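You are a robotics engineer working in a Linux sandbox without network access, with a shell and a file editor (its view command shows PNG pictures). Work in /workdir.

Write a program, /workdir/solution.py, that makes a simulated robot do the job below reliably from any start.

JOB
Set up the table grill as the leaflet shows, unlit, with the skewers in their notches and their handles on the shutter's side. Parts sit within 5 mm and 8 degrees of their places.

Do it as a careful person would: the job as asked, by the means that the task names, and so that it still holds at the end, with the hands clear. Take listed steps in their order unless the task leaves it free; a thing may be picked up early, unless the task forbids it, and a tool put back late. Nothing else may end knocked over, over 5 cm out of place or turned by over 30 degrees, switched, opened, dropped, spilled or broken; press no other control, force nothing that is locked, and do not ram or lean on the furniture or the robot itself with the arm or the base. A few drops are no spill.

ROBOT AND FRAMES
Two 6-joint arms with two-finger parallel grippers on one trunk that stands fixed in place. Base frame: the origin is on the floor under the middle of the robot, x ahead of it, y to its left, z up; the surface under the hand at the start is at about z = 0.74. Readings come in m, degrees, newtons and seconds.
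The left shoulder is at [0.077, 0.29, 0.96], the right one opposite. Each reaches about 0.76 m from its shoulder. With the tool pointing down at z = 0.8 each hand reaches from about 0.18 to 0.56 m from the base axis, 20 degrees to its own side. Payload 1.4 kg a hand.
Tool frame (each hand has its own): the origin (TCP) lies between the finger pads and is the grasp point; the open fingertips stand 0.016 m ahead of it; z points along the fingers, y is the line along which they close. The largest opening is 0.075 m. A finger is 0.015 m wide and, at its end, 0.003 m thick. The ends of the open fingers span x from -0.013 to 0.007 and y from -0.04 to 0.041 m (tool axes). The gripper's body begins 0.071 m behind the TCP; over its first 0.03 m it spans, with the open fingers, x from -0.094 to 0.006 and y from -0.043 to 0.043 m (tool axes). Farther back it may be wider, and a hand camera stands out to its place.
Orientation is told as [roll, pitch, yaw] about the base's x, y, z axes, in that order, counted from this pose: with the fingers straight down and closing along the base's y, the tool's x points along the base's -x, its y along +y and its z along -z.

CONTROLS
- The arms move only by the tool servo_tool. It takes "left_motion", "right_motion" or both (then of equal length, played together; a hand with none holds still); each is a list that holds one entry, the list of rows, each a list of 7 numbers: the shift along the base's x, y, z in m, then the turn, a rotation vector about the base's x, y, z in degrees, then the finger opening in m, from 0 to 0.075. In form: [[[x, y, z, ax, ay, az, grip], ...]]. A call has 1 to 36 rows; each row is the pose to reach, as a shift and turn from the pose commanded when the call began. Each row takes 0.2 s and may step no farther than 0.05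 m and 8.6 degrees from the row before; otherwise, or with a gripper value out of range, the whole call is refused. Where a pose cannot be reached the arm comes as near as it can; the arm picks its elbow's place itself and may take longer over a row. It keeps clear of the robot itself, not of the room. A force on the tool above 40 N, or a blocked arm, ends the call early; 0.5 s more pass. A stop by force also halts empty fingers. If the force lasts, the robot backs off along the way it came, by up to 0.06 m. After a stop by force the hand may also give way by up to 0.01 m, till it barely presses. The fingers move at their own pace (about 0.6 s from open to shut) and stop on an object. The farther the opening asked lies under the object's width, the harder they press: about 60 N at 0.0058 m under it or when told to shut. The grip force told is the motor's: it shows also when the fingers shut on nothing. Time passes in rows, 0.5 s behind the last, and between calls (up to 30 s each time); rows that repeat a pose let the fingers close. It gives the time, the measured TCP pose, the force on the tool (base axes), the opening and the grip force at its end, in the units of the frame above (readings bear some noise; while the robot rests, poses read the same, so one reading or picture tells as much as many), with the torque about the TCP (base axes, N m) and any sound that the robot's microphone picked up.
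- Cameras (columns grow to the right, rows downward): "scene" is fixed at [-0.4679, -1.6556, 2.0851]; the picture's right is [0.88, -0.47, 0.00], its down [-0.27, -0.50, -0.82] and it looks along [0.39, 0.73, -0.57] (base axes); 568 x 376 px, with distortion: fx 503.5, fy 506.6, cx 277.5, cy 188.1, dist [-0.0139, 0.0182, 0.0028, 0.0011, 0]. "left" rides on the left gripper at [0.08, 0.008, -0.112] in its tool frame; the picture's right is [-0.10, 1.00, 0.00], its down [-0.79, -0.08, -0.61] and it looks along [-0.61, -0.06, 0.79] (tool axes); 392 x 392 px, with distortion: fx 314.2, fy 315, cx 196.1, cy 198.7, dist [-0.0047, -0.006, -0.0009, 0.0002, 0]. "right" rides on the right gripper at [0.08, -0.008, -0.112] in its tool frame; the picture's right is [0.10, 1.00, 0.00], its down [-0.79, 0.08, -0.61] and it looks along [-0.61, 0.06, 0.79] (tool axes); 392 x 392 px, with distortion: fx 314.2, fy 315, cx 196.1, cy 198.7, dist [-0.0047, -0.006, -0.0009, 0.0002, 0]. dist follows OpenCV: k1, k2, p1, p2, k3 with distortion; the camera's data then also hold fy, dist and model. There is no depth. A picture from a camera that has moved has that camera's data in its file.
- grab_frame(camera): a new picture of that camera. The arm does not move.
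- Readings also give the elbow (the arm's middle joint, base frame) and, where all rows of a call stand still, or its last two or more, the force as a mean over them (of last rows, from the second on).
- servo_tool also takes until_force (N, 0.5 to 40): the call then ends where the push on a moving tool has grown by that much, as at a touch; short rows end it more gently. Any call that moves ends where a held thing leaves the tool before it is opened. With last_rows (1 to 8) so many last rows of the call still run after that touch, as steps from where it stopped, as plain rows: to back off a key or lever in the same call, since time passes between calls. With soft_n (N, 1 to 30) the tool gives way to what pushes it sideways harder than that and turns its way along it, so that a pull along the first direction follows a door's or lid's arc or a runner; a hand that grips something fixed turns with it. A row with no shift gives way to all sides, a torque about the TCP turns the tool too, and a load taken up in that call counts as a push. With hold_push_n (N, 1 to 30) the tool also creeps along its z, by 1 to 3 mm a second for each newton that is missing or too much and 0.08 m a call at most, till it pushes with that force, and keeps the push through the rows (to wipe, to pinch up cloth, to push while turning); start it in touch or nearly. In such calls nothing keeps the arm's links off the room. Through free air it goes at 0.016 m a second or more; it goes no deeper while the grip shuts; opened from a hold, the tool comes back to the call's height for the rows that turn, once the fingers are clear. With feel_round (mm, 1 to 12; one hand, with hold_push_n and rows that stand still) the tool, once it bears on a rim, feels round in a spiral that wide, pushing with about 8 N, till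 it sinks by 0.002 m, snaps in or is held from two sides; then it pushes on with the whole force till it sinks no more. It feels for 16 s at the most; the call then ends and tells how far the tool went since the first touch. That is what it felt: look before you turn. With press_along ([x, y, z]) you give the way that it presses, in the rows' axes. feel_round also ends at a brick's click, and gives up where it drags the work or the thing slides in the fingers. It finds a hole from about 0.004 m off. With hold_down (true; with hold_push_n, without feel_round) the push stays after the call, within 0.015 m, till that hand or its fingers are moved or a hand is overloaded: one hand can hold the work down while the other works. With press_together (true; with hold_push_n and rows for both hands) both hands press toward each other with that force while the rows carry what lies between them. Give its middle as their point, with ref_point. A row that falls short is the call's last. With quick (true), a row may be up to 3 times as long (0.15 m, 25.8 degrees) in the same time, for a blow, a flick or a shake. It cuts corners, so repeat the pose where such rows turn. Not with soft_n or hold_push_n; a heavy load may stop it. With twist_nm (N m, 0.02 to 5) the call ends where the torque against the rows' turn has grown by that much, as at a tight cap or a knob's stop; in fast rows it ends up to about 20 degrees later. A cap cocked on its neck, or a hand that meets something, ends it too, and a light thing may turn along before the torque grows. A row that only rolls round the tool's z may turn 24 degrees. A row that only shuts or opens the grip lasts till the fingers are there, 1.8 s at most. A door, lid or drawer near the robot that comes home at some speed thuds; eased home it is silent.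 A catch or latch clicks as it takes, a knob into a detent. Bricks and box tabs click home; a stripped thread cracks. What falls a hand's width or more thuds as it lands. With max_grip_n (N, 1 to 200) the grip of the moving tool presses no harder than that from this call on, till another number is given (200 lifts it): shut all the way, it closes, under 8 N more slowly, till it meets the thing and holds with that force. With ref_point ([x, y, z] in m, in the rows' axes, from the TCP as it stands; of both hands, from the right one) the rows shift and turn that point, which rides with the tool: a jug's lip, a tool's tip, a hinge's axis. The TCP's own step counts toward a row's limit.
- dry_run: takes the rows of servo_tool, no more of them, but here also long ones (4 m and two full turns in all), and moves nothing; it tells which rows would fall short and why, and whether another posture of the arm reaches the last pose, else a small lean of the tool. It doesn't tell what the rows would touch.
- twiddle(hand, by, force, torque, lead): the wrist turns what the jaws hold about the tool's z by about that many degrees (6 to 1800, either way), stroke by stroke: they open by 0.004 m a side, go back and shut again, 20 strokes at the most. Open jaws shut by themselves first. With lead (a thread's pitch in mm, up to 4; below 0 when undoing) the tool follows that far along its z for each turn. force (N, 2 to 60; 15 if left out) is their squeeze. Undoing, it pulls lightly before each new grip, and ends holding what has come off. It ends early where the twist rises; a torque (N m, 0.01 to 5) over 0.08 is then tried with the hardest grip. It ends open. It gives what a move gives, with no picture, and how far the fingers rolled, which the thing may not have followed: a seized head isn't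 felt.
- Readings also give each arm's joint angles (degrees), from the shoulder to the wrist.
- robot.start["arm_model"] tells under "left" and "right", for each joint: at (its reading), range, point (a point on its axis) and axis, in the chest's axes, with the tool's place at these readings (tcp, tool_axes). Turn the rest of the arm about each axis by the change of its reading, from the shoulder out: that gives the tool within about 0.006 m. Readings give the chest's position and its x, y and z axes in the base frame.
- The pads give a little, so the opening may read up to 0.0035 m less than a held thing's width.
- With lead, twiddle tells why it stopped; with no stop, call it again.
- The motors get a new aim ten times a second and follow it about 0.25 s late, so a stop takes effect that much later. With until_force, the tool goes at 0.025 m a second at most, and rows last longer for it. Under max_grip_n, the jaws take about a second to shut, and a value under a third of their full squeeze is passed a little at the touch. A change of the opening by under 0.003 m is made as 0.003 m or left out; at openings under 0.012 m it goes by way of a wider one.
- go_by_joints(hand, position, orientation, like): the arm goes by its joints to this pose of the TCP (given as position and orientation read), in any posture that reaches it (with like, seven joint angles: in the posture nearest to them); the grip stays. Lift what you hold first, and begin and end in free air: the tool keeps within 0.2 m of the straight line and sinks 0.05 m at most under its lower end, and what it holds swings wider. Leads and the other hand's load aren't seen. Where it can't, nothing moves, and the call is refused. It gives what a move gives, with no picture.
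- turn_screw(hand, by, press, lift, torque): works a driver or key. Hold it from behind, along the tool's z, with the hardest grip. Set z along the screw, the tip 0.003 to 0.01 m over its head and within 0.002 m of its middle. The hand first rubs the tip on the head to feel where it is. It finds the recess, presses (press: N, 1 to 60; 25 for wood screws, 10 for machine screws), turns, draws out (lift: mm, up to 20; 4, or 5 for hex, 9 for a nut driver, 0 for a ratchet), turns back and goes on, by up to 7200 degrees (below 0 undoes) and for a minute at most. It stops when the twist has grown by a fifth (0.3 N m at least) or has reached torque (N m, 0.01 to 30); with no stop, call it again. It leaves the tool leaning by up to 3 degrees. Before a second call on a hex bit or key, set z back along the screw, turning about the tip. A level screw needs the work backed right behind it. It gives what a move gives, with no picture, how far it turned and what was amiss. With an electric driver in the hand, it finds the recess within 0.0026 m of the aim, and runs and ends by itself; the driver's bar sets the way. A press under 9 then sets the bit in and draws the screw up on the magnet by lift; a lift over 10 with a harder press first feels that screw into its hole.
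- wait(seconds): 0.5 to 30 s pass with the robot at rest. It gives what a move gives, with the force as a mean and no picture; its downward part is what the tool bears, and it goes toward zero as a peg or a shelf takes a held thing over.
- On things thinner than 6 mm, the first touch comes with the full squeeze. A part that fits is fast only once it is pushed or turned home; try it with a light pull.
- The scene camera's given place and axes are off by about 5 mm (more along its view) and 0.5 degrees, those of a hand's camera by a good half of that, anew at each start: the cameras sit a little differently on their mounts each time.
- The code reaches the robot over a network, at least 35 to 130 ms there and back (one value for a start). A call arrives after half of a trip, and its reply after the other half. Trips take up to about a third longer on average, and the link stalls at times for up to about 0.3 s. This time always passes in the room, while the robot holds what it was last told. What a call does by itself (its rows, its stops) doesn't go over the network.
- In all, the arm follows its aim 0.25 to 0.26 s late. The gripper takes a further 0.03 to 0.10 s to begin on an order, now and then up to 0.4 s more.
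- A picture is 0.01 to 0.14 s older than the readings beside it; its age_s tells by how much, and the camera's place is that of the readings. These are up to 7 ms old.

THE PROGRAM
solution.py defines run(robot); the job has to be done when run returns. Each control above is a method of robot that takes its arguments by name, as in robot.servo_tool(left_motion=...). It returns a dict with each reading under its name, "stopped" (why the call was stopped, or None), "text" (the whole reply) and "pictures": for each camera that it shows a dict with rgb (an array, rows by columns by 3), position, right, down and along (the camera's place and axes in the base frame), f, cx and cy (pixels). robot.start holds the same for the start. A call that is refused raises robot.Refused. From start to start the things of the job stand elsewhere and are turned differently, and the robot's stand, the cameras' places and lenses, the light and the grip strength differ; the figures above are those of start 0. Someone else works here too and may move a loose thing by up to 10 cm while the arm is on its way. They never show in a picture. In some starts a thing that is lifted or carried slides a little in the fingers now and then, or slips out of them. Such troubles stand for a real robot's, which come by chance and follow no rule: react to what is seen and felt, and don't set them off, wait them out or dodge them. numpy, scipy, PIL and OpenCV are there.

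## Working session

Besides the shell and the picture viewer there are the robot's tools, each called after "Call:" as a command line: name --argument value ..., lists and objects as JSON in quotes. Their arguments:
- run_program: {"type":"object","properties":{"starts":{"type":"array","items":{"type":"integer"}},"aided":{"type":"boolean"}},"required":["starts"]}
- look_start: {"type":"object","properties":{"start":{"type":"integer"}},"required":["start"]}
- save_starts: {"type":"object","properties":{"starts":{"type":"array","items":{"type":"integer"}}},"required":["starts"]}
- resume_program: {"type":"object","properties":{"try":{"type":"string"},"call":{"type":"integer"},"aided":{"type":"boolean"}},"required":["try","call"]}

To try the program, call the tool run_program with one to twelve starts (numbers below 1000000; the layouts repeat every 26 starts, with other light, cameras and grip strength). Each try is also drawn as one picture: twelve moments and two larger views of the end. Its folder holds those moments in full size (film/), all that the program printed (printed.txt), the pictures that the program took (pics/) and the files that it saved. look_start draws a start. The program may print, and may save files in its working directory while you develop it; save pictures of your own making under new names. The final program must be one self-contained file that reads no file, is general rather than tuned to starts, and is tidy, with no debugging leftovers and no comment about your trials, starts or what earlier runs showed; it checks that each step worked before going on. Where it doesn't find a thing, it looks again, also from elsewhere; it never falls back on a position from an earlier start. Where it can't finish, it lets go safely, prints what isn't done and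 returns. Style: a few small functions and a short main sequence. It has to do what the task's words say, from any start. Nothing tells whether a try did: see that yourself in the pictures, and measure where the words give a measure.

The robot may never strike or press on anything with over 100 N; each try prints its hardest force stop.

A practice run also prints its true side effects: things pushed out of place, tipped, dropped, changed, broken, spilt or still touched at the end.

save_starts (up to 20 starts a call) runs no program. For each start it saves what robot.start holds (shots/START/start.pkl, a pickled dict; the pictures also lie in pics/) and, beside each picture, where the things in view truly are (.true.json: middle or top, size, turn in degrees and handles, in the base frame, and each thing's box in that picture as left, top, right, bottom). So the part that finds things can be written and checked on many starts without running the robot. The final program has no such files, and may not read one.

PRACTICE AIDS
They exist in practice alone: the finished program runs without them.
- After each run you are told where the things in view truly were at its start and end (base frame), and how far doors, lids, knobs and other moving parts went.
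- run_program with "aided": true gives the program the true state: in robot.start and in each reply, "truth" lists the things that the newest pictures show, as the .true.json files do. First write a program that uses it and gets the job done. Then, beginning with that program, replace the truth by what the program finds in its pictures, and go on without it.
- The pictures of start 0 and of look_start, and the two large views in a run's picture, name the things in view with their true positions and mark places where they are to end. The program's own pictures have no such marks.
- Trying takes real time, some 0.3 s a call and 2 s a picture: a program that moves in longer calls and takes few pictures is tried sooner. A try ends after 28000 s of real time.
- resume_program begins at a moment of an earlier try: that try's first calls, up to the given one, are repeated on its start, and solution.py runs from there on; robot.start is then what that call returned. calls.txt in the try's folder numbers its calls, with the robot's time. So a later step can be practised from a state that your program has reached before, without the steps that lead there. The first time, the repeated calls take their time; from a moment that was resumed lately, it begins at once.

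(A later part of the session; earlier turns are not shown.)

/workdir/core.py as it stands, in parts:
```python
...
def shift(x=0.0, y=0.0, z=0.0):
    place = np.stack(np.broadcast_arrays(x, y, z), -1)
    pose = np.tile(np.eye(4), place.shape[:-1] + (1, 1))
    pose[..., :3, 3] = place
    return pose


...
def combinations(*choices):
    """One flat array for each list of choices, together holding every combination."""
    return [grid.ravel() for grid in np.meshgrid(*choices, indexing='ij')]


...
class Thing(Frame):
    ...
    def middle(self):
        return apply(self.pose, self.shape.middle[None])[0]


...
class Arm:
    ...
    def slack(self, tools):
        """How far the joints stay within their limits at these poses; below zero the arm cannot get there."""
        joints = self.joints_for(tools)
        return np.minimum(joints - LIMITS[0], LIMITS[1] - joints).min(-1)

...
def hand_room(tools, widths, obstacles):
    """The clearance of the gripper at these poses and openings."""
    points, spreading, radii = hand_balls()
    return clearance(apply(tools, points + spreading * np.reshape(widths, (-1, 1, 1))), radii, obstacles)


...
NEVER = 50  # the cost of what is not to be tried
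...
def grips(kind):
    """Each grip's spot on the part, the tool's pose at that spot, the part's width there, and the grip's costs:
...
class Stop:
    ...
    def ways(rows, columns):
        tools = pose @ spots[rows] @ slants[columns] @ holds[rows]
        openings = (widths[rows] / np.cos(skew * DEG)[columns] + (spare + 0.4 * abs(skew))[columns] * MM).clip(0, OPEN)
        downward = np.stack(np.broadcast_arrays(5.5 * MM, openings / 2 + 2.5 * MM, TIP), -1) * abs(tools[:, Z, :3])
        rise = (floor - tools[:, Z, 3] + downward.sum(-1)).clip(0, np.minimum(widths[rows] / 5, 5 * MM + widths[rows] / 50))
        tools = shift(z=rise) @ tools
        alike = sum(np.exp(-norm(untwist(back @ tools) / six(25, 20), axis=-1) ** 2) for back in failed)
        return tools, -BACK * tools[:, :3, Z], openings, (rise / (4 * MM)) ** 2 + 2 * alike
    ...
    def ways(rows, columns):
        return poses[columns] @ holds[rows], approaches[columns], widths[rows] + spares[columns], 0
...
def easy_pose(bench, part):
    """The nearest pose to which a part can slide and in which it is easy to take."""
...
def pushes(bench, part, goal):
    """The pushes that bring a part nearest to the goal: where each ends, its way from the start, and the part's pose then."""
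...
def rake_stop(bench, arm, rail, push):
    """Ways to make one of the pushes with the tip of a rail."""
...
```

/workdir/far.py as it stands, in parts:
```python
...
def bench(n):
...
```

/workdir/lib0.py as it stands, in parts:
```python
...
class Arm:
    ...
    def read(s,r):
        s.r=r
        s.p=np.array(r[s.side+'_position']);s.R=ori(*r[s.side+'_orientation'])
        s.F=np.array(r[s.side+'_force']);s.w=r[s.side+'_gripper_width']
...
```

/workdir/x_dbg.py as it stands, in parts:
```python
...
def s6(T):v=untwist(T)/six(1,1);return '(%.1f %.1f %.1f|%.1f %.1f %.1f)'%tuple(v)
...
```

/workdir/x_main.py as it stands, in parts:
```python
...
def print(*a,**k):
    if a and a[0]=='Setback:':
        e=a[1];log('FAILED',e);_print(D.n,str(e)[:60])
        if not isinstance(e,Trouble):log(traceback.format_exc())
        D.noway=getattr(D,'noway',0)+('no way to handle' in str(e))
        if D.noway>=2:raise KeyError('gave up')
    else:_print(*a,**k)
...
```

```bash
cd /workdir; cat > rk2.py <<'E'
import sys
exec(open('/workdir/far.py').read().split("if __name__=='__main__':\n  for n in range")[0])
def log(*a):pass
n,kind=int(sys.argv[1]),sys.argv[2]
b=bench(n);b.things=[t for t in b.things if t.kind not in('pan','grate','shutter')]
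part=max((t for t in b.things if t.kind==kind),key=lambda t:t.middle[0]);t=time.time()
goal=easy_pose(b,part);print(s6(part.pose),s6(goal),time.time()-t)
push=pushes(b,part,goal);print(push[0][:3]*1000,push[1][:3]*1000,push[3])
rail=[t for t in b.things if t.kind=='rail'][0];G=grips('rail')
for arm in b.arms:
    st=rake_stop(b,arm,rail,push);print(arm.side,'free columns',(st.costs[0]<NEVER).sum(),st.costs.shape)
    cols=np.flatnonzero(st.costs[0]<NEVER)
    rows,cc=combinations(range(len(G.costs)),cols[::5])
    tools,ap,op,_=st.ways(rows,cc);ok=(arm.slack(tools)>0)&(arm.slack(shift(*ap.T)@tools)>0)
    ok[ok]=hand_room(tools[ok],op[ok],st.obstacles)>0
    for x in sorted(set(G.spots[:,0,3].round(3))):
        if x<0:continue
        print(x,[(int(r%40//20),int(r%20*5-40),int(ok[rows==r].sum())) for r in np.flatnonzero(G.spots[:,0,3].round(3)==x) if ok[rows==r].any()])
E
export OMP_NUM_THREADS=1; timeout 550 python rk2.py 23 charcoal > /tmp/a.txt 2>&1 & timeout 550 python rk2.py 16 charcoal > /tmp/b.txt 2>&1; wait; cat /tmp/a.txt /tmp/b.txt
```

```text
(763.0 41.0 740.0|0.0 0.0 73.0) (724.8 -78.3 740.0|0.0 0.0 20.6) 99.2296462059021
[[760.807  33.828 745.   ]
 [766.655  52.954 745.   ]
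 [780.581  31.909 745.   ]] [[-21.051 -68.854   0.   ]
 [-15.203 -49.728   0.   ]
 [  7.424 -71.616   0.   ]] [0.    1.92  2.191 3.313 3.369 3.379 4.043 4.095 4.118 4.123 4.241 4.243]
left free columns 828 (280, 1296)
0.0 []
0.022 []
0.066 []
0.11 []
right free columns 850 (280, 1296)
0.0 []
0.022 []
0.066 []
0.11 []
(751.0 72.0 740.0|0.0 0.0 142.0) (735.9 106.7 740.0|0.0 0.0 161.1) 19.92183256149292
[[760.85   64.304 745.   ]
 [769.909  72.052 745.   ]
 [745.09   76.617 745.   ]] [[-40.977  32.014   0.   ]
 [-25.275  45.444   0.   ]
 [-56.737  44.328   0.   ]] [0.    0.511 0.758 0.767 0.802 0.938 1.122 1.349 1.395 1.433 1.498 1.505]
left free columns 890 (280, 1296)
0.0 []
0.022 []
0.066 []
0.11 []
right free columns 894 (280, 1296)
0.0 []
0.022 []
0.066 []
0.11 []
```

```bash
cd /workdir; ls; wc -l src/*.py; cat build.py
```

```text
build.py
cam.py
cases
ch.py
ch2.py
ch3.py
ch4.py
ch5.py
ch6.py
core.py
cs.py
drawlay.py
ds.py
e1.py
e2.py
e3.py
ed.py
en.py
f1.py
f2.py
far.py
far2.py
far3.py
far4.py
far5.py
far6.py
g1.py
g2.pkl
g2.py
g3.pkl
g3.py
g4.pkl
g4.py
hl.py
hs.py
j1.py
j2.py
kin.py
l1.py
l2.py
l3.py
lay.py
layouts.pkl
lg.py
lib0.py
mklay.py
mv.py
ov.py
p1.py
p2.pkl
p2.py
pg.py
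pics
plot.py
replay.py
rk1.py
rk2.py
ro1.py
rp.py
rpl.py
runs
sheet.py
shots
sk1.py
sk2.py
sk3.py
sk4.py
solution.py
src
st1.py
st2.py
st3.py
st4.py
st5.py
start0
t1.py
t10.py
t11.py
t12.py
t13.py
t14.py
t15.py
t16.py
t16s.py
t2.py
t3.py
t4.py
t5.py
t6.py
t7.py
t8.py
t9.py
truth.py
u1.py
u2.py
u3.py
u4.py
u5.py
view
x_dbg.py
x_fric.py
x_main.py
x_survey.py
x_tow.py
  305 src/a_geo.py
  180 src/b_see.py
  217 src/c_arm.py
   91 src/d_plan.py
  101 src/e_find.py
  174 src/f_bench.py
  147 src/g_grip.py
  261 src/h_hand.py
  167 src/i_slide.py
   99 src/j_main.py
 1742 total
import glob,sys
src=''.join(open(f).read() for f in sorted(glob.glob('/workdir/src/[a-y]_*.py')))
open('/workdir/core.py','w').write(src)
if len(sys.argv)>1:
    open('/workdir/solution.py','w').write(src+''.join('\n\n'+open(f).read() for f in sys.argv[1:] if f!='final'))
```

```bash
cd /workdir; cat src/a_geo.py src/b_see.py
```

```text
"""Sets up the table grill as its leaflet shows.

The hand cameras find every part by fitting its shape to their pictures. The same fits calibrate the arms, so that
grips and placings, which are planned clear of everything around, land within about a millimetre.
Lengths are in metres and angles in radians, except in the tables of measures (millimetres and degrees).
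"""
import itertools
from collections import Counter, namedtuple
from contextlib import suppress
from copy import copy
from functools import cached_property, lru_cache
from types import SimpleNamespace

import cv2
import numpy as np
from numpy.linalg import inv, norm
from scipy.linalg import block_diag
from scipy.ndimage import maximum_filter
from scipy.sparse.csgraph import dijkstra
from scipy.spatial.transform import Rotation
from scipy.special import expit

MM, DEG = 1e-3, np.pi / 180
TABLE = 0.74
OPEN = 0.075
X, Y, Z = 0, 1, 2
RNG = np.random.default_rng(0)


class Trouble(Exception):
    """A step did not work out."""


SETBACKS = Trouble, ValueError  # the latter: a fit or a plan with nothing to go by


# ---------------------------------------------------------------- poses (4 x 4, any number of them at once)

def shift(x=0.0, y=0.0, z=0.0):
    place = np.stack(np.broadcast_arrays(x, y, z), -1)
    pose = np.tile(np.eye(4), place.shape[:-1] + (1, 1))
    pose[..., :3, 3] = place
    return pose


def turn(axis, angle):
    pose = np.tile(np.eye(4), np.shape(angle) + (1, 1))
    i, j = (axis + 1) % 3, (axis + 2) % 3
    pose[..., i, i] = pose[..., j, j] = np.cos(angle)
    pose[..., j, i], pose[..., i, j] = np.sin(angle), -np.sin(angle)
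    return pose


def twist(move):
    """The pose made of a shift and a rotation vector."""
    pose = shift(move[..., 0], move[..., 1], move[..., 2])
    pose[..., :3, :3] = Rotation.from_rotvec(move[..., 3:].reshape(-1, 3)).as_matrix().reshape(pose[..., :3, :3].shape)
    return pose


def untwist(pose):
    turns = Rotation.from_matrix(pose[..., :3, :3].reshape(-1, 3, 3)).as_rotvec()
    return np.concatenate([pose[..., :3, 3], turns.reshape(pose[..., :3, 3].shape)], -1)


def apply(pose, points):
    return points @ np.swapaxes(pose[..., :3, :3], -1, -2) + pose[..., None, :3, 3]


def unit(vectors):
    return vectors / (norm(vectors, axis=-1, keepdims=True) + 1e-12)


def six(millimetres, degrees):
    """Three lengths and three angles; one number stands for all three."""
    return np.r_[np.broadcast_to(millimetres, 3) * MM, np.broadcast_to(degrees, 3) * DEG]


def combinations(*choices):
    """One flat array for each list of choices, together holding every combination."""
    return [grid.ravel() for grid in np.meshgrid(*choices, indexing='ij')]


def between(start, end, step=0.01, angle=3 * DEG):
    """The poses of a straight move, without its start."""
    move = untwist(inv(start) @ end)
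    count = int(max(norm(move[:3]) / step, norm(move[3:]) / angle)) + 1
    return start @ twist(np.arange(1, count + 1)[:, None] / count * move)


# ---------------------------------------------------------------- shapes

def box_distance(points, boxes):
    """Signed distance of points (..., 3) from each of the boxes (n, 3, 2)."""
    x, y, z = (np.maximum(boxes[:, i, 0] - points[..., i, None], points[..., i, None] - boxes[:, i, 1]) for i in range(3))
    return np.sqrt(x.clip(0) ** 2 + y.clip(0) ** 2 + z.clip(0) ** 2) + np.minimum(np.maximum(np.maximum(x, y), z), 0)


def box_edges(boxes, step):
    """Points on the outer and inner edges of a union of boxes, the edges' directions, and the ways out of the solid."""
    edges = [np.zeros((3, 0, 3))]
    for box, axis, a, b in itertools.product(boxes, range(3), (0, 1), (0, 1)):
        way, u, v = np.roll(np.eye(3), -axis, 0)
        count = int(np.ptp(box[axis]) / step + 0.5)
        along = box[axis, 0] + np.ptp(box[axis]) * (np.arange(count) + 0.5) / max(count, 1)
        line = along[:, None] * way + u * box[:, a] + v * box[:, b]
        sides = np.array([u + v, u - v, v - u, -u - v])
        filled = (box_distance(line[:, None] + 0.2 * MM * sides, boxes) < 0).any(-1)
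        edges.append(np.stack([line, 0 * line + way, filled @ -sides])[:, filled.sum(1) % 2 == 1])
    return np.concatenate(edges, 1)


def mirrored(boxes, axis):
    """The boxes (x from, x to, y from, y to, z from, z to) and their mirror images."""
    images = np.array(boxes, float).reshape(-1, 3, 2)
    images[:, axis] = -images[:, axis, ::-1]
    return list(boxes) + images.reshape(-1, 6).tolist()


def lump(middle, half, profile, squareness, axis=X):
    """The corners of a rounded body: rings round an axis, scaled as the profile says."""
    angle = np.arange(16) * np.pi / 8
    ring = np.stack([np.cos(angle), np.sin(angle)], 1)
    ring /= norm(ring, squareness, axis=1, keepdims=True)
    points = [(side * along, *(scale * point)) for along, scale in profile for side in (-1, 1) for point in ring]
    return np.roll(points, axis, 1) * half + middle


class Shape:
    """A union of boxes and rounded lumps, given in millimetres."""

    def __init__(self, boxes=(), lumps=(), step=3):
        self.boxes = np.reshape(boxes, (-1, 3, 2)) * MM
        self.lumps = [np.array(points) * MM for points in lumps]
        self.step = step * MM
        around = np.reshape([np.stack([p.min(0), p.max(0)], 1) for p in self.lumps], (-1, 3, 2))
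        self.solids = np.concatenate([self.boxes, around])
        self.cores = np.concatenate([self.boxes, around + np.ptp(around, axis=2)[..., None] * [0.12, -0.12]])
        self.bounds = np.stack([self.solids[..., 0].min(0), self.solids[..., 1].max(0)], 1)
        self.middle, self.size = self.bounds.mean(1), np.ptp(self.bounds, axis=1)
        self.foot = np.array(list(itertools.product(*self.bounds[:2], [0])))

    @cached_property
    def edges(self):
        return box_edges(self.boxes, self.step)

    @cached_property
    def skin(self):
        """Points that stand for the shape in checks for clearance."""
        return np.vstack([box_edges(self.boxes, 5 * MM)[0][::2], *(points[::2] for points in self.lumps)])

    def rolled(self, angle):
        """The shape's pose when it is turned about the line through its middle."""
        return shift(z=self.middle[Z]) @ turn(X, angle) @ shift(z=-self.middle[Z])

    def lowest(self, pose):
        return apply(pose, self.skin)[..., Z].min(-1)

    def outline(self, eye):
        """Points on the edges and the lumps' contours as seen from eye, their directions, and how far they may swell."""
        parts = [self.edges * np.reshape((1, 1, 0.35 * MM), (3, 1, 1))]
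        for corners in self.lumps:
            middle = corners.mean(0)
            rays = (corners - eye) @ np.linalg.svd([middle - eye])[2].T
            flat = (rays[:, 1:] / np.abs(rays[:, :1]) * norm(middle - eye)).astype(np.float32)
            ring = cv2.convexHull(flat, returnPoints=False)[:, 0]
            ring = np.r_[ring, ring[0]]
            length = np.r_[0, np.cumsum(norm(np.diff(flat[ring], axis=0), axis=1))]
            along = np.arange(self.step / 2, length[-1], self.step)
            points = np.stack([np.interp(along, length, c) for c in corners[ring].T], 1)
            ways = unit(np.diff(corners[ring], axis=0)[np.searchsorted(length, along) - 1])
            outs = unit(np.cross(ways, points - eye))
            parts.append([points, ways, outs * np.sign(np.sum(outs * (points - middle))) * 0.8 * MM])
        return np.concatenate(parts, 1)


def hidden(points, eye, boxes):
    """Whether a box lies between the eye and each point."""
    way = (eye - points)[..., None, :] + 1e-9
    a, b = (boxes[..., 0] + 1e-4 - points[..., None, :]) / way, (boxes[..., 1] - 1e-4 - points[..., None, :]) / way
    enter, leave = np.minimum(a, b).max(-1), np.maximum(a, b).min(-1)
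    return ((leave > np.maximum(enter, 0.01)) & (enter < 1)).any(-1)


def skewer_shape(pieces):
    return Shape([(-70, 66, -1.6, 1.6, 8.9, 12.1), (-100, -70, -4.5, 4.5, 8.5, 12.5)], pieces, 2.5)


# Each shape stands on z = 0 with its length along x. The grill's shutter side is -y; a skewer's handle is at -x.
SHAPES = {
    'grill': Shape(
        [(-130, 130, -50, 50, 6, 20.5), (-31.9, 31.9, -76.9, -66, 12, 16.6)]
        + mirrored([(-130, 130, 50, 66, 6, 100), (-114, 114, 40, 50, 20.5, 46)], Y)
        + mirrored([(114, 130, -50, 50, 20.5, 86.6), (114, 130, -37.8, 37.8, 86.6, 100), (102, 114, -40, 40, 20.5, 46),
                    (114, 130, 48.2, 50, 86.6, 100), (114, 130, -50, -48.2, 86.6, 100), (84, 96, -66.8, -66, 8, 84),
                    (29.3, 31.9, -76.9, -66, 16.6, 45), (21.1, 29.3, -76.9, -74.4, 16.6, 45)], X), step=4),
    'shutter': Shape([(-28, 28, -3, 3, 0, 45)], step=2),
    'holder': Shape([(-36, 36, -16, 16, 0, 4)] + mirrored([(-36, 36, 4.2, 16, 4, 16)], Y)
                    + mirrored([(29.5, 36, -4.2, 4.2, 4, 16)], X)),
    'pan': Shape([(-100, 100, -38, 38, 0, 2.5), (-18, 18, -2.7, 2.7, 2.5, 24)]
                 + mirrored([(-100, 100, 36, 38, 2.5, 10)], Y) + mirrored([(98, 100, -36, 36, 2.5, 10)], X)),
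    'grate': Shape([(-55, 55, -9.2, 9.2, 0, 5.3), (-15.5, 15.5, -3.6, 3.6, 5.3, 24)]
                   + mirrored([(-55, 55, 40, 48.5, 0, 5.3)], Y)
                   + mirrored([(45.2, 55, -40, 40, 0, 5.3)]
                              + [(x - 4.15, x + 4.15, -40, 40, 0, 5.3) for x in (7.05, 21.15, 35.25)], X)),
    'charcoal': Shape(lumps=[lump((0, 0, 11.5), (42.5, 12.5, 11.5), [(1, .5), (.92, .72), (.7, .94), (.3, 1)], 3)]),
    'rail': Shape([(-130, 130, -4.5, 4.5, 0, 17.5)]
                  + mirrored([(x + 2.6, end - 2.6, -4.5, 4.5, 17.5, 20.5) for x, end in ((0, 44), (44, 88), (88, 132.6))]
                             + [(x + 6, end - 6, -4.5, 4.5, 20.5, 24) for x, end in ((0, 44), (44, 88), (88, 133))], X)),
    'chicken': skewer_shape([lump((x, 0, z), half, [(1, .55), (.75, .88), (.3, 1)], 2.8) for x, z, *half in (
        (-22.5, 9.8, 13.3, 14.4, 11.9), (0.3, 10.8, 12.5, 14.5, 11.9), (25.8, 9.6, 11.2, 13.3, 11.4))]),
    'leek': skewer_shape([lump((x, 0, 10.5), (10.7, 14.4, 10.7), [(1, .93), (.94, 1)], 2, Y) for x in (-23, 0.7, 24.4)]),
    'platter': Shape([(-95, 95, -130, 130, 0, 4)] + mirrored([(-87, 87, 126, 130, 4, 8)], Y)
                     + mirrored([(91, 95, -122, 122, 4, 8)], X), step=6),
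    'leaflet': Shape([(-215, 215, 0, 60, -30, 335)], step=6),
    # Where the hands never go, seen from the grill: its work place ends there.
    'beyond': Shape([(-1400, -480, -900, 900, -100, 900), (410, 900, -280, 400, 0, 35), (450, 900, 150, 400, 0, 350)]),
    # Where things may be that have not been found yet, seen from the grill and from the robot.
    'unsurveyed': Shape([(-900, 900, -300, 400, 0, 60), (-330, 270, 170, 400, 0, 120), (-330, 270, 230, 400, 0, 300)]),
    'unknown': Shape([(150, 900, -900, 900, 700, 850), (520, 900, -900, 900, 700, 1050)]),
    'hand': Shape([(-95, 115, -60, 60, -280, 20)]),
    'trunk': Shape([(-100, 175, -430, 430, 783, 873)]),
    'shoulders': Shape([(-110, -30, -40, 40, 866, 1700)] + mirrored([(10, 115, 250, 350, 866, 1000)], Y)),
}


def clearance(points, radii, obstacles):
    """How far each set of balls (m, n, 3) stays from the table and the obstacles (shape, pose); exact up to 3 cm."""
    radii = np.broadcast_to(radii, points.shape[:-1])
    gap = np.minimum((points[..., Z] - TABLE - radii).min(1), 0.03)
    middles = points.mean(1)
    sizes = (norm(points[:1] - middles[:1, None], axis=2) + radii[:1]).max(initial=0)
    for shape, pose in obstacles:
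        back = inv(pose)
        sets = np.flatnonzero(box_distance(apply(back, middles), shape.bounds[None])[:, 0] - sizes < gap.clip(0))
        local = apply(back, points[sets])
        out = np.abs(local - shape.middle) - shape.size / 2
        out = np.maximum(np.maximum(out[..., X], out[..., Y]), out[..., Z]) - radii[sets]
        rows, balls = np.nonzero(out < gap[sets, None].clip(0))
        np.minimum.at(gap, sets[rows], box_distance(local[rows, balls], shape.solids).min(-1) - radii[rows, balls])
    return gap


def elbow_room(shape, poses, obstacles):
    """How far a shape at each of the poses stays from the obstacles, leaving the table aside."""
    up = shift(z=0.03)
    return clearance(apply(up @ poses, shape.skin), 0.0, [(other, up @ pose) for other, pose in obstacles])


# ---------------------------------------------------------------- the arm and its gripper

DOWN = turn(Y, np.pi)  # the tool pointing straight down, its camera on the robot's side
LINKS = [((0, 0, 0), Z), ((0.02, 0, 0), Y), ((0, 0, 0.264), Y), ((-0.06, 0, 0.245), Y), ((0, 0, 0.0739), X),
         ((0, 0, 0), Z)]
FLANGE = shift(0.0441, 0, 0.1663)
LIMITS = np.array([(-135, -70, 37, -86, -75, -116), (135, 116, 165, 86, 75, 116)]) * DEG
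TIP = 16 * MM
SIGHT_LINE = unit(np.array([-0.08, 0, 0.123]))  # from the camera to the pads, in the tool's frame
# Cross-sections of a finger: z, x from, x to, and y from, y to as counted from the pad.
FINGER = np.array([(16, -5, 6, 0, 2.5), (-11, -29, 6, 0.5, 7.5), (-32, -49, 6, 1, 16), (-45, -70, 6, 1.3, 21),
                   (-53, -94, 6, 1.5, 24), (-70, -94, 6, 1.5, 24)]) * MM


def chain(joints):
    """The frames of the six joints and of the tool, seen from the arm's foot."""
    frames = [np.eye(4)]
    for i, (offset, axis) in enumerate(LINKS):
        frames.append(frames[-1] @ shift(*offset) @ turn(axis, joints[..., i]))
    return frames[1:] + [frames[-1] @ FLANGE]


def solve_joints(tool, least_bend=0.0):
    """The joint angles for tool poses seen from the arm's foot; the elbow keeps the least bend if the arm is too short."""
    upper, fore, bend, link = 0.264, np.hypot(0.06, 0.245), np.arctan2(0.06, 0.245), 0.0739
    wrist = (tool @ inv(FLANGE))[..., :3, 3]
    heading = np.arctan2(wrist[..., Y], wrist[..., X])
    hand = turn(Z, -heading) @ tool
    pitch = np.arctan2(hand[..., X, Z], hand[..., Z, Z]) % (2 * np.pi)
    out = np.hypot(wrist[..., X], wrist[..., Y]) - 0.02 - link * np.sin(pitch)
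    up = wrist[..., Z] - link * np.cos(pitch)
    cosine = np.clip((out ** 2 + up ** 2 - upper ** 2 - fore ** 2) / (2 * upper * fore), -1, np.cos(least_bend))
    elbow = np.arccos(cosine)
    shoulder = np.arctan2(out, up) - np.arctan2(fore * np.sin(elbow), upper + fore * cosine)
    return np.stack([heading, shoulder, elbow + bend, pitch - shoulder - elbow - bend,
                     -np.arcsin(hand[..., Y, Z].clip(-1, 1)), np.arctan2(hand[..., Y, X], hand[..., Y, Y])], -1)


def finger_pieces(width):
    """The corners of the convex pieces of both fingers, those at the tips first."""
    return [np.array([(x, side * (width / 2 + y), z) for z, *spans in FINGER[i:i + 2]
                      for x in spans[:2] for y in spans[2:]]) for i in range(len(FINGER) - 1) for side in (-1, 1)]


@lru_cache(maxsize=None)
def hand_balls():
    """Points that cover the shut gripper and its camera in the tool's frame, how they move as it opens, and radii."""
    balls = []
    for z, side in itertools.product(np.r_[16:-30:-4, -34:-72:-9] * MM, (-1, 1)):
        x0, x1, y0, y1 = (np.interp(-z, -FINGER[:, 0], column) for column in FINGER[:, 1:].T)
        balls += [(x, side * y1, z, side / 2, 0) for x in np.linspace(x0, x1, int((x1 - x0) / 0.018) + 2)]
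        balls += [(x, side * y0, z, side / 2, 0) for x in (x0, x1)]
    balls += [(x, y, -0.079, 0, 0.009) for x in np.linspace(-0.086, -0.002, 7) for y in (-0.036, 0, 0.036)]
    balls += [(-0.044, 0, -0.11, 0, 0.035), (-0.044, 0, -0.166, 0, 0.05), (0.087, 0, -0.122, 0, 0.021)]
    balls = np.array(balls + [(x, 0, -0.118, 0, 0.008) for x in (0, 0.02, 0.04, 0.06)])
    return balls[:, :3], balls[:, 3:4] * (0, 1, 0), balls[:, 4]


# ---------------------------------------------------------------- pictures

def camera_pose(picture):
    pose = shift(*picture['position'])
    pose[:3, :3] = Rotation.from_matrix(np.array([picture[key] for key in ('right', 'down', 'along')]).T).as_matrix()
    return pose


def project(lens, points):
    """The pixels of points given in the camera's frame."""
    depth = np.maximum(points[..., Z], 1e-3)
    x, y = (points[..., X] / depth).clip(-1.5, 1.5), (points[..., Y] / depth).clip(-1.5, 1.5)
    k1, k2, p1, p2 = lens['dist'][:4]
    r = x * x + y * y
    scale = 1 + k1 * r + k2 * r * r
    return np.stack([lens['cx'] + lens['f'] * (x * scale + 2 * p1 * x * y + p2 * (r + 2 * x * x)),
                     lens['cy'] + lens['fy'] * (y * scale + p1 * (r + 2 * y * y) + 2 * p2 * x * y)], -1)


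def lookup(image, pixels):
    """The image's values at the pixels, nought outside."""
    column, row = np.moveaxis(np.rint(pixels).astype(int), -1, 0)
    height, width = image.shape[-2:]
    inside = (column >= 0) & (column < width) & (row >= 0) & (row < height)
    return image[..., row.clip(0, height - 1), column.clip(0, width - 1)] * inside


def unobstructed(lens, mount, width):
    """Which pixels the hand's own gripper leaves free."""
    free = np.zeros(lens['rgb'].shape[:2], np.uint8)
    free[1:-1, 1:-1] = 1
    body = np.array(list(itertools.product((-0.094, 0.007), (-0.07, 0.07), (-0.064, -0.09))))
    for piece in finger_pieces(width) + [body]:
        cv2.fillConvexPoly(free, cv2.convexHull(np.rint(project(lens, apply(inv(mount), piece))).astype(np.int32)), 0)
    return cv2.erode(free, np.ones((7, 7), np.uint8)) > 0


DARK, PALE, RED, AMBER, GREEN = range(5)


class View:
    """A picture of a hand camera, and the means to fit shapes to it."""

    def __init__(self, picture, free):
        self.picture, self.free = picture, free
        self.tones = cv2.GaussianBlur(np.sqrt(picture['rgb'].astype(np.float32)), (0, 0), 0.7)

    @cached_property
    def edge_maps(self):
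        """For two blurs and twelve directions, how much edge there is near each pixel."""
        dx, dy = (cv2.Sobel(self.tones, cv2.CV_32F, *order) / 8 for order in ((1, 0), (0, 1)))
        strongest = (dx * dx + dy * dy).argmax(-1)[..., None]
        dx, dy = (np.take_along_axis(d, strongest, -1)[..., 0] for d in (dx, dy))
        strength, angle = np.minimum(np.hypot(dx, dy), 0.4) * self.free, np.arctan2(dy, dx)
        sharp = [strength * np.square(np.square(np.square(np.cos(angle - k * np.pi / 12)))) for k in range(12)]
        return [[np.uint8(cv2.GaussianBlur(edges, (0, 0), blur) * 630) for edges in sharp] for blur in (2.5, 1.3)]

    @cached_property
    def colours(self):
        """How well each pixel suits each of the COLOURS, judged against the wood of the table."""
        logs = np.log(cv2.GaussianBlur(self.picture['rgb'].astype(np.float32), (0, 0), 0.8) + 4)
        light, warm, green = np.moveaxis(logs @ np.float32([[1 / 3, 1, -0.45], [1 / 3, 0, 1], [1 / 3, -1, -0.55]]), -1, 0)
        wood = self.free * np.exp(-((warm - 0.42) / 0.12) ** 2 - ((green - 0.02) / 0.05) ** 2) + 1e-6
        for _ in range(3):
            warm, green = warm - np.average(warm, weights=wood), green - np.average(green, weights=wood)
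            wood = self.free * np.exp(-(warm / 0.09) ** 2 - (green / 0.025) ** 2) + 1e-6
        warm = warm - (cv2.medianBlur(np.uint8(warm.clip(0, 0.3) * 255), 101) / 255) * (warm / 0.1).clip(0, 1)  # shade is warmer
        light = light - np.average(light, weights=wood)
        light = light - cv2.blur(light * wood, (91, 91)) / (cv2.blur(wood, (91, 91)) + 0.01)
        grey, ruddy = expit((-0.17 - warm) / 0.03) * expit((0.04 - green) / 0.02), expit((warm - 0.2) / 0.05)
        yellow = expit((green - 0.09 * warm + 0.01) / 0.02)
        leek = expit((green - 0.09) / 0.02) * expit((0.2 - warm) / 0.04)
        return np.float32([grey * expit(-light / 0.06), grey * expit(light / 0.06), ruddy * (1 - yellow), ruddy * yellow, leek])

    def nearest_edges(self, pixels, normals, reach):
        """How far along each normal the likeliest edge lies, and whether there is one."""
        steps = np.arange(-reach - 1, reach + 1.1, 0.5)
        across = pixels[:, None] + steps[:, None] * normals[:, None]
        profile = np.mean([cv2.remap(self.tones, (across + k * normals[:, None, ::-1] * (1, -1)).astype(np.float32),
                                     None, cv2.INTER_LINEAR, borderMode=cv2.BORDER_REPLICATE) for k in range(-2, 3)], 0)
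        slope = norm(profile[:, 2:] - profile[:, :-2], axis=-1)
        before, here, after, steps = slope[:, :-2], slope[:, 1:-1], slope[:, 2:], steps[2:-2]
        peaks = (here >= before) & (here > after) & (here > 0.2)
        score = peaks * np.minimum(here, 1.5) * np.exp(-(steps / reach) ** 2)
        best = np.arange(len(pixels)), score.argmax(1)
        fine = 0.25 * (before - after)[best] / np.minimum((before - 2 * here + after)[best], -1e-6)
        return steps[best[1]] + fine.clip(-0.25, 0.25), peaks[best]


class Sight:
    """The outline of a shape in a view. The shape's pose is given in the camera's frame, as are those of the blockers."""

    def __init__(self, view, shape, pose, blockers):
        self.view, self.shape, self.pose, self.blockers = view, shape, pose, blockers
        points, ways, swells = shape.outline(inv(pose)[:3, 3])
        seen = lookup(view.free, project(view.picture, apply(pose, points)))
        for other, place in [(shape, pose), *blockers]:
            local, eye = apply(inv(place) @ pose, points), inv(place)[:3, 3]
            if other is shape or hidden(local[seen], eye, other.bounds[None]).any():
                seen[seen] = ~hidden(local[seen], eye, other.cores)
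        self.points, self.swells, rough = points[seen], swells[seen], np.flatnonzero(seen) >= shape.edges.shape[1]
        along = np.diff(project(view.picture, apply(pose, self.points + np.multiply.outer((0, MM), ways[seen]))), axis=0)[0]
        normals, self.weights = unit(along)[:, ::-1] * (-1, 1), np.minimum(norm(along, axis=1), 1) + 1e-9
        # A lump's contour may be some pixels off; points that run in a rare direction have more votes.
        self.normals = normals * (1 + rough * 0.6 * MM * view.picture['f'] / norm(apply(pose, self.points), axis=1))[:, None]
        rarity = np.sum(normals @ inv(normals.T * self.weights @ normals + 3 * np.eye(2)) * normals, 1)
        self.votes = np.sqrt(self.weights) * (1 + self.weights.sum() * rarity)

    def moved(self, move):
        return Sight(self.view, self.shape, self.pose @ twist(move), self.blockers)

    def scores(self, level, moves):
        """How well the outline lies on blurred edges after each of the twists."""
        marks = np.cumsum(self.votes)
        some = np.searchsorted(marks, np.linspace(0, marks[-1], 120, endpoint=False))
        bins = np.rint(np.arctan2(*self.normals[some].T[::-1]) * 12 / np.pi).astype(int) % 12
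        pixels = project(self.view.picture, apply(self.pose @ twist(moves), self.points[some]))
        return sum(lookup(edges, pixels[:, bins == k]).sum(1) for k, edges in enumerate(self.view.edge_maps[level]))

    def misfits(self, poses, swells, reach):
        """For each point: how a step from the first pose and swell to each later one moves it across the outline, how far
        off the nearest edge lies, how far that can be trusted, and its votes."""
        pixels = project(self.view.picture, apply(poses, self.points + swells[:, None, None] * self.swells))
        offsets, found = self.view.nearest_edges(pixels[0], self.normals, reach)
        steps = np.sum((pixels[1:] - pixels[0]) * self.normals, -1) / np.sum(self.normals ** 2, -1)
        return np.c_[steps.T, offsets, found * self.weights * min(2, 300 / len(found)), self.votes]


def fit(sights, spread):
    """The twist that lays a shape on the pictures, its covariance, and the share of the outline that fits."""
    return max((fine_fit(sights, spread, start) for start in [np.zeros(6), *rough_fits(sights, spread)]),
               key=lambda fit: fit[2] - 0.004 * fit[0] @ inv(spread) @ fit[0])


def fit_with_leeway(sights, spread, leeways):
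    """A fit, and by which of the leeways it takes the shape to have moved: by none, unless that fits clearly better."""
    best, merit = None, -1
    for rank, leeway in enumerate((np.zeros(6), *leeways)):
        if merit < 1 - 0.08 * rank:
            move, left, share = fit(sights, spread + np.diag(leeway ** 2))
            if share - 0.08 * rank > merit:
                best, merit = (move, left, share, leeway), share - 0.08 * rank
    return best


def rough_fits(sights, spread):
    """A few unlike twists, out of many drawn from the spread (a covariance), that lay the outline on edges."""
    sights, best = [sight for sight in sights if len(sight.points) >= 12], np.zeros((1, 6))
    for level, scale, count in ((0, 1.3, 1500), (0, 0.35, 600), (1, 0.2, 600), (1, 0.1, 600)) * bool(sights):
        tries = np.resize(best, (count, 6)) + scale * RNG.normal(size=(count, 6)) @ np.linalg.cholesky(spread).T
        scores = sum(sight.scores(level, tries) for sight in sights) * (1 - 0.004 * np.sum(tries @ inv(spread) * tries, 1))
        tries, best = tries[np.argsort(-scores)], []
        pixels = np.hstack([project(s.view.picture, apply(s.pose @ twist(tries), s.shape.foot)) for s in sights])
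        while len(tries) and len(best) < 20:
            best.append(tries[0])
            unlike = norm(pixels - pixels[0], axis=2).mean(1) > 4
            tries, pixels = tries[unlike], pixels[unlike]
    return best[:5]


def fine_fit(sights, spread, start):
    move, firmness = np.r_[start, 0], inv(block_diag(spread, 1))
    poses, sights = [sight.pose for sight in sights], [sight.moved(start) for sight in sights]
    for reach in (4, 3, 2, 2, 1.5):
        nudged = move + 1e-5 * np.eye(8, 7, -1)
        rows = [sight.misfits(pose @ twist(nudged[:, :6]), nudged[:, 6], reach)
                for pose, sight in zip(poses, sights) if len(sight.points) >= 12]
        if not rows:
            return np.zeros(6), spread, 0.0
        rows = np.vstack(rows)
        slopes, (offsets, weights, votes), step = rows[:, :7] / 1e-5, rows[:, 7:].T, np.zeros(7)
        for _ in range(5):
            misfit = offsets - slopes @ step
            trust = weights / (1 + (misfit / (0.35 * reach)) ** 2)
            left = inv(slopes.T * trust @ slopes + firmness)
            step = left @ (slopes.T @ (trust * offsets) - firmness @ move)
        move = move + step
    return move[:6], left[:6, :6], np.average((weights > 0) & (np.abs(misfit) < 1), weights=votes)
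```

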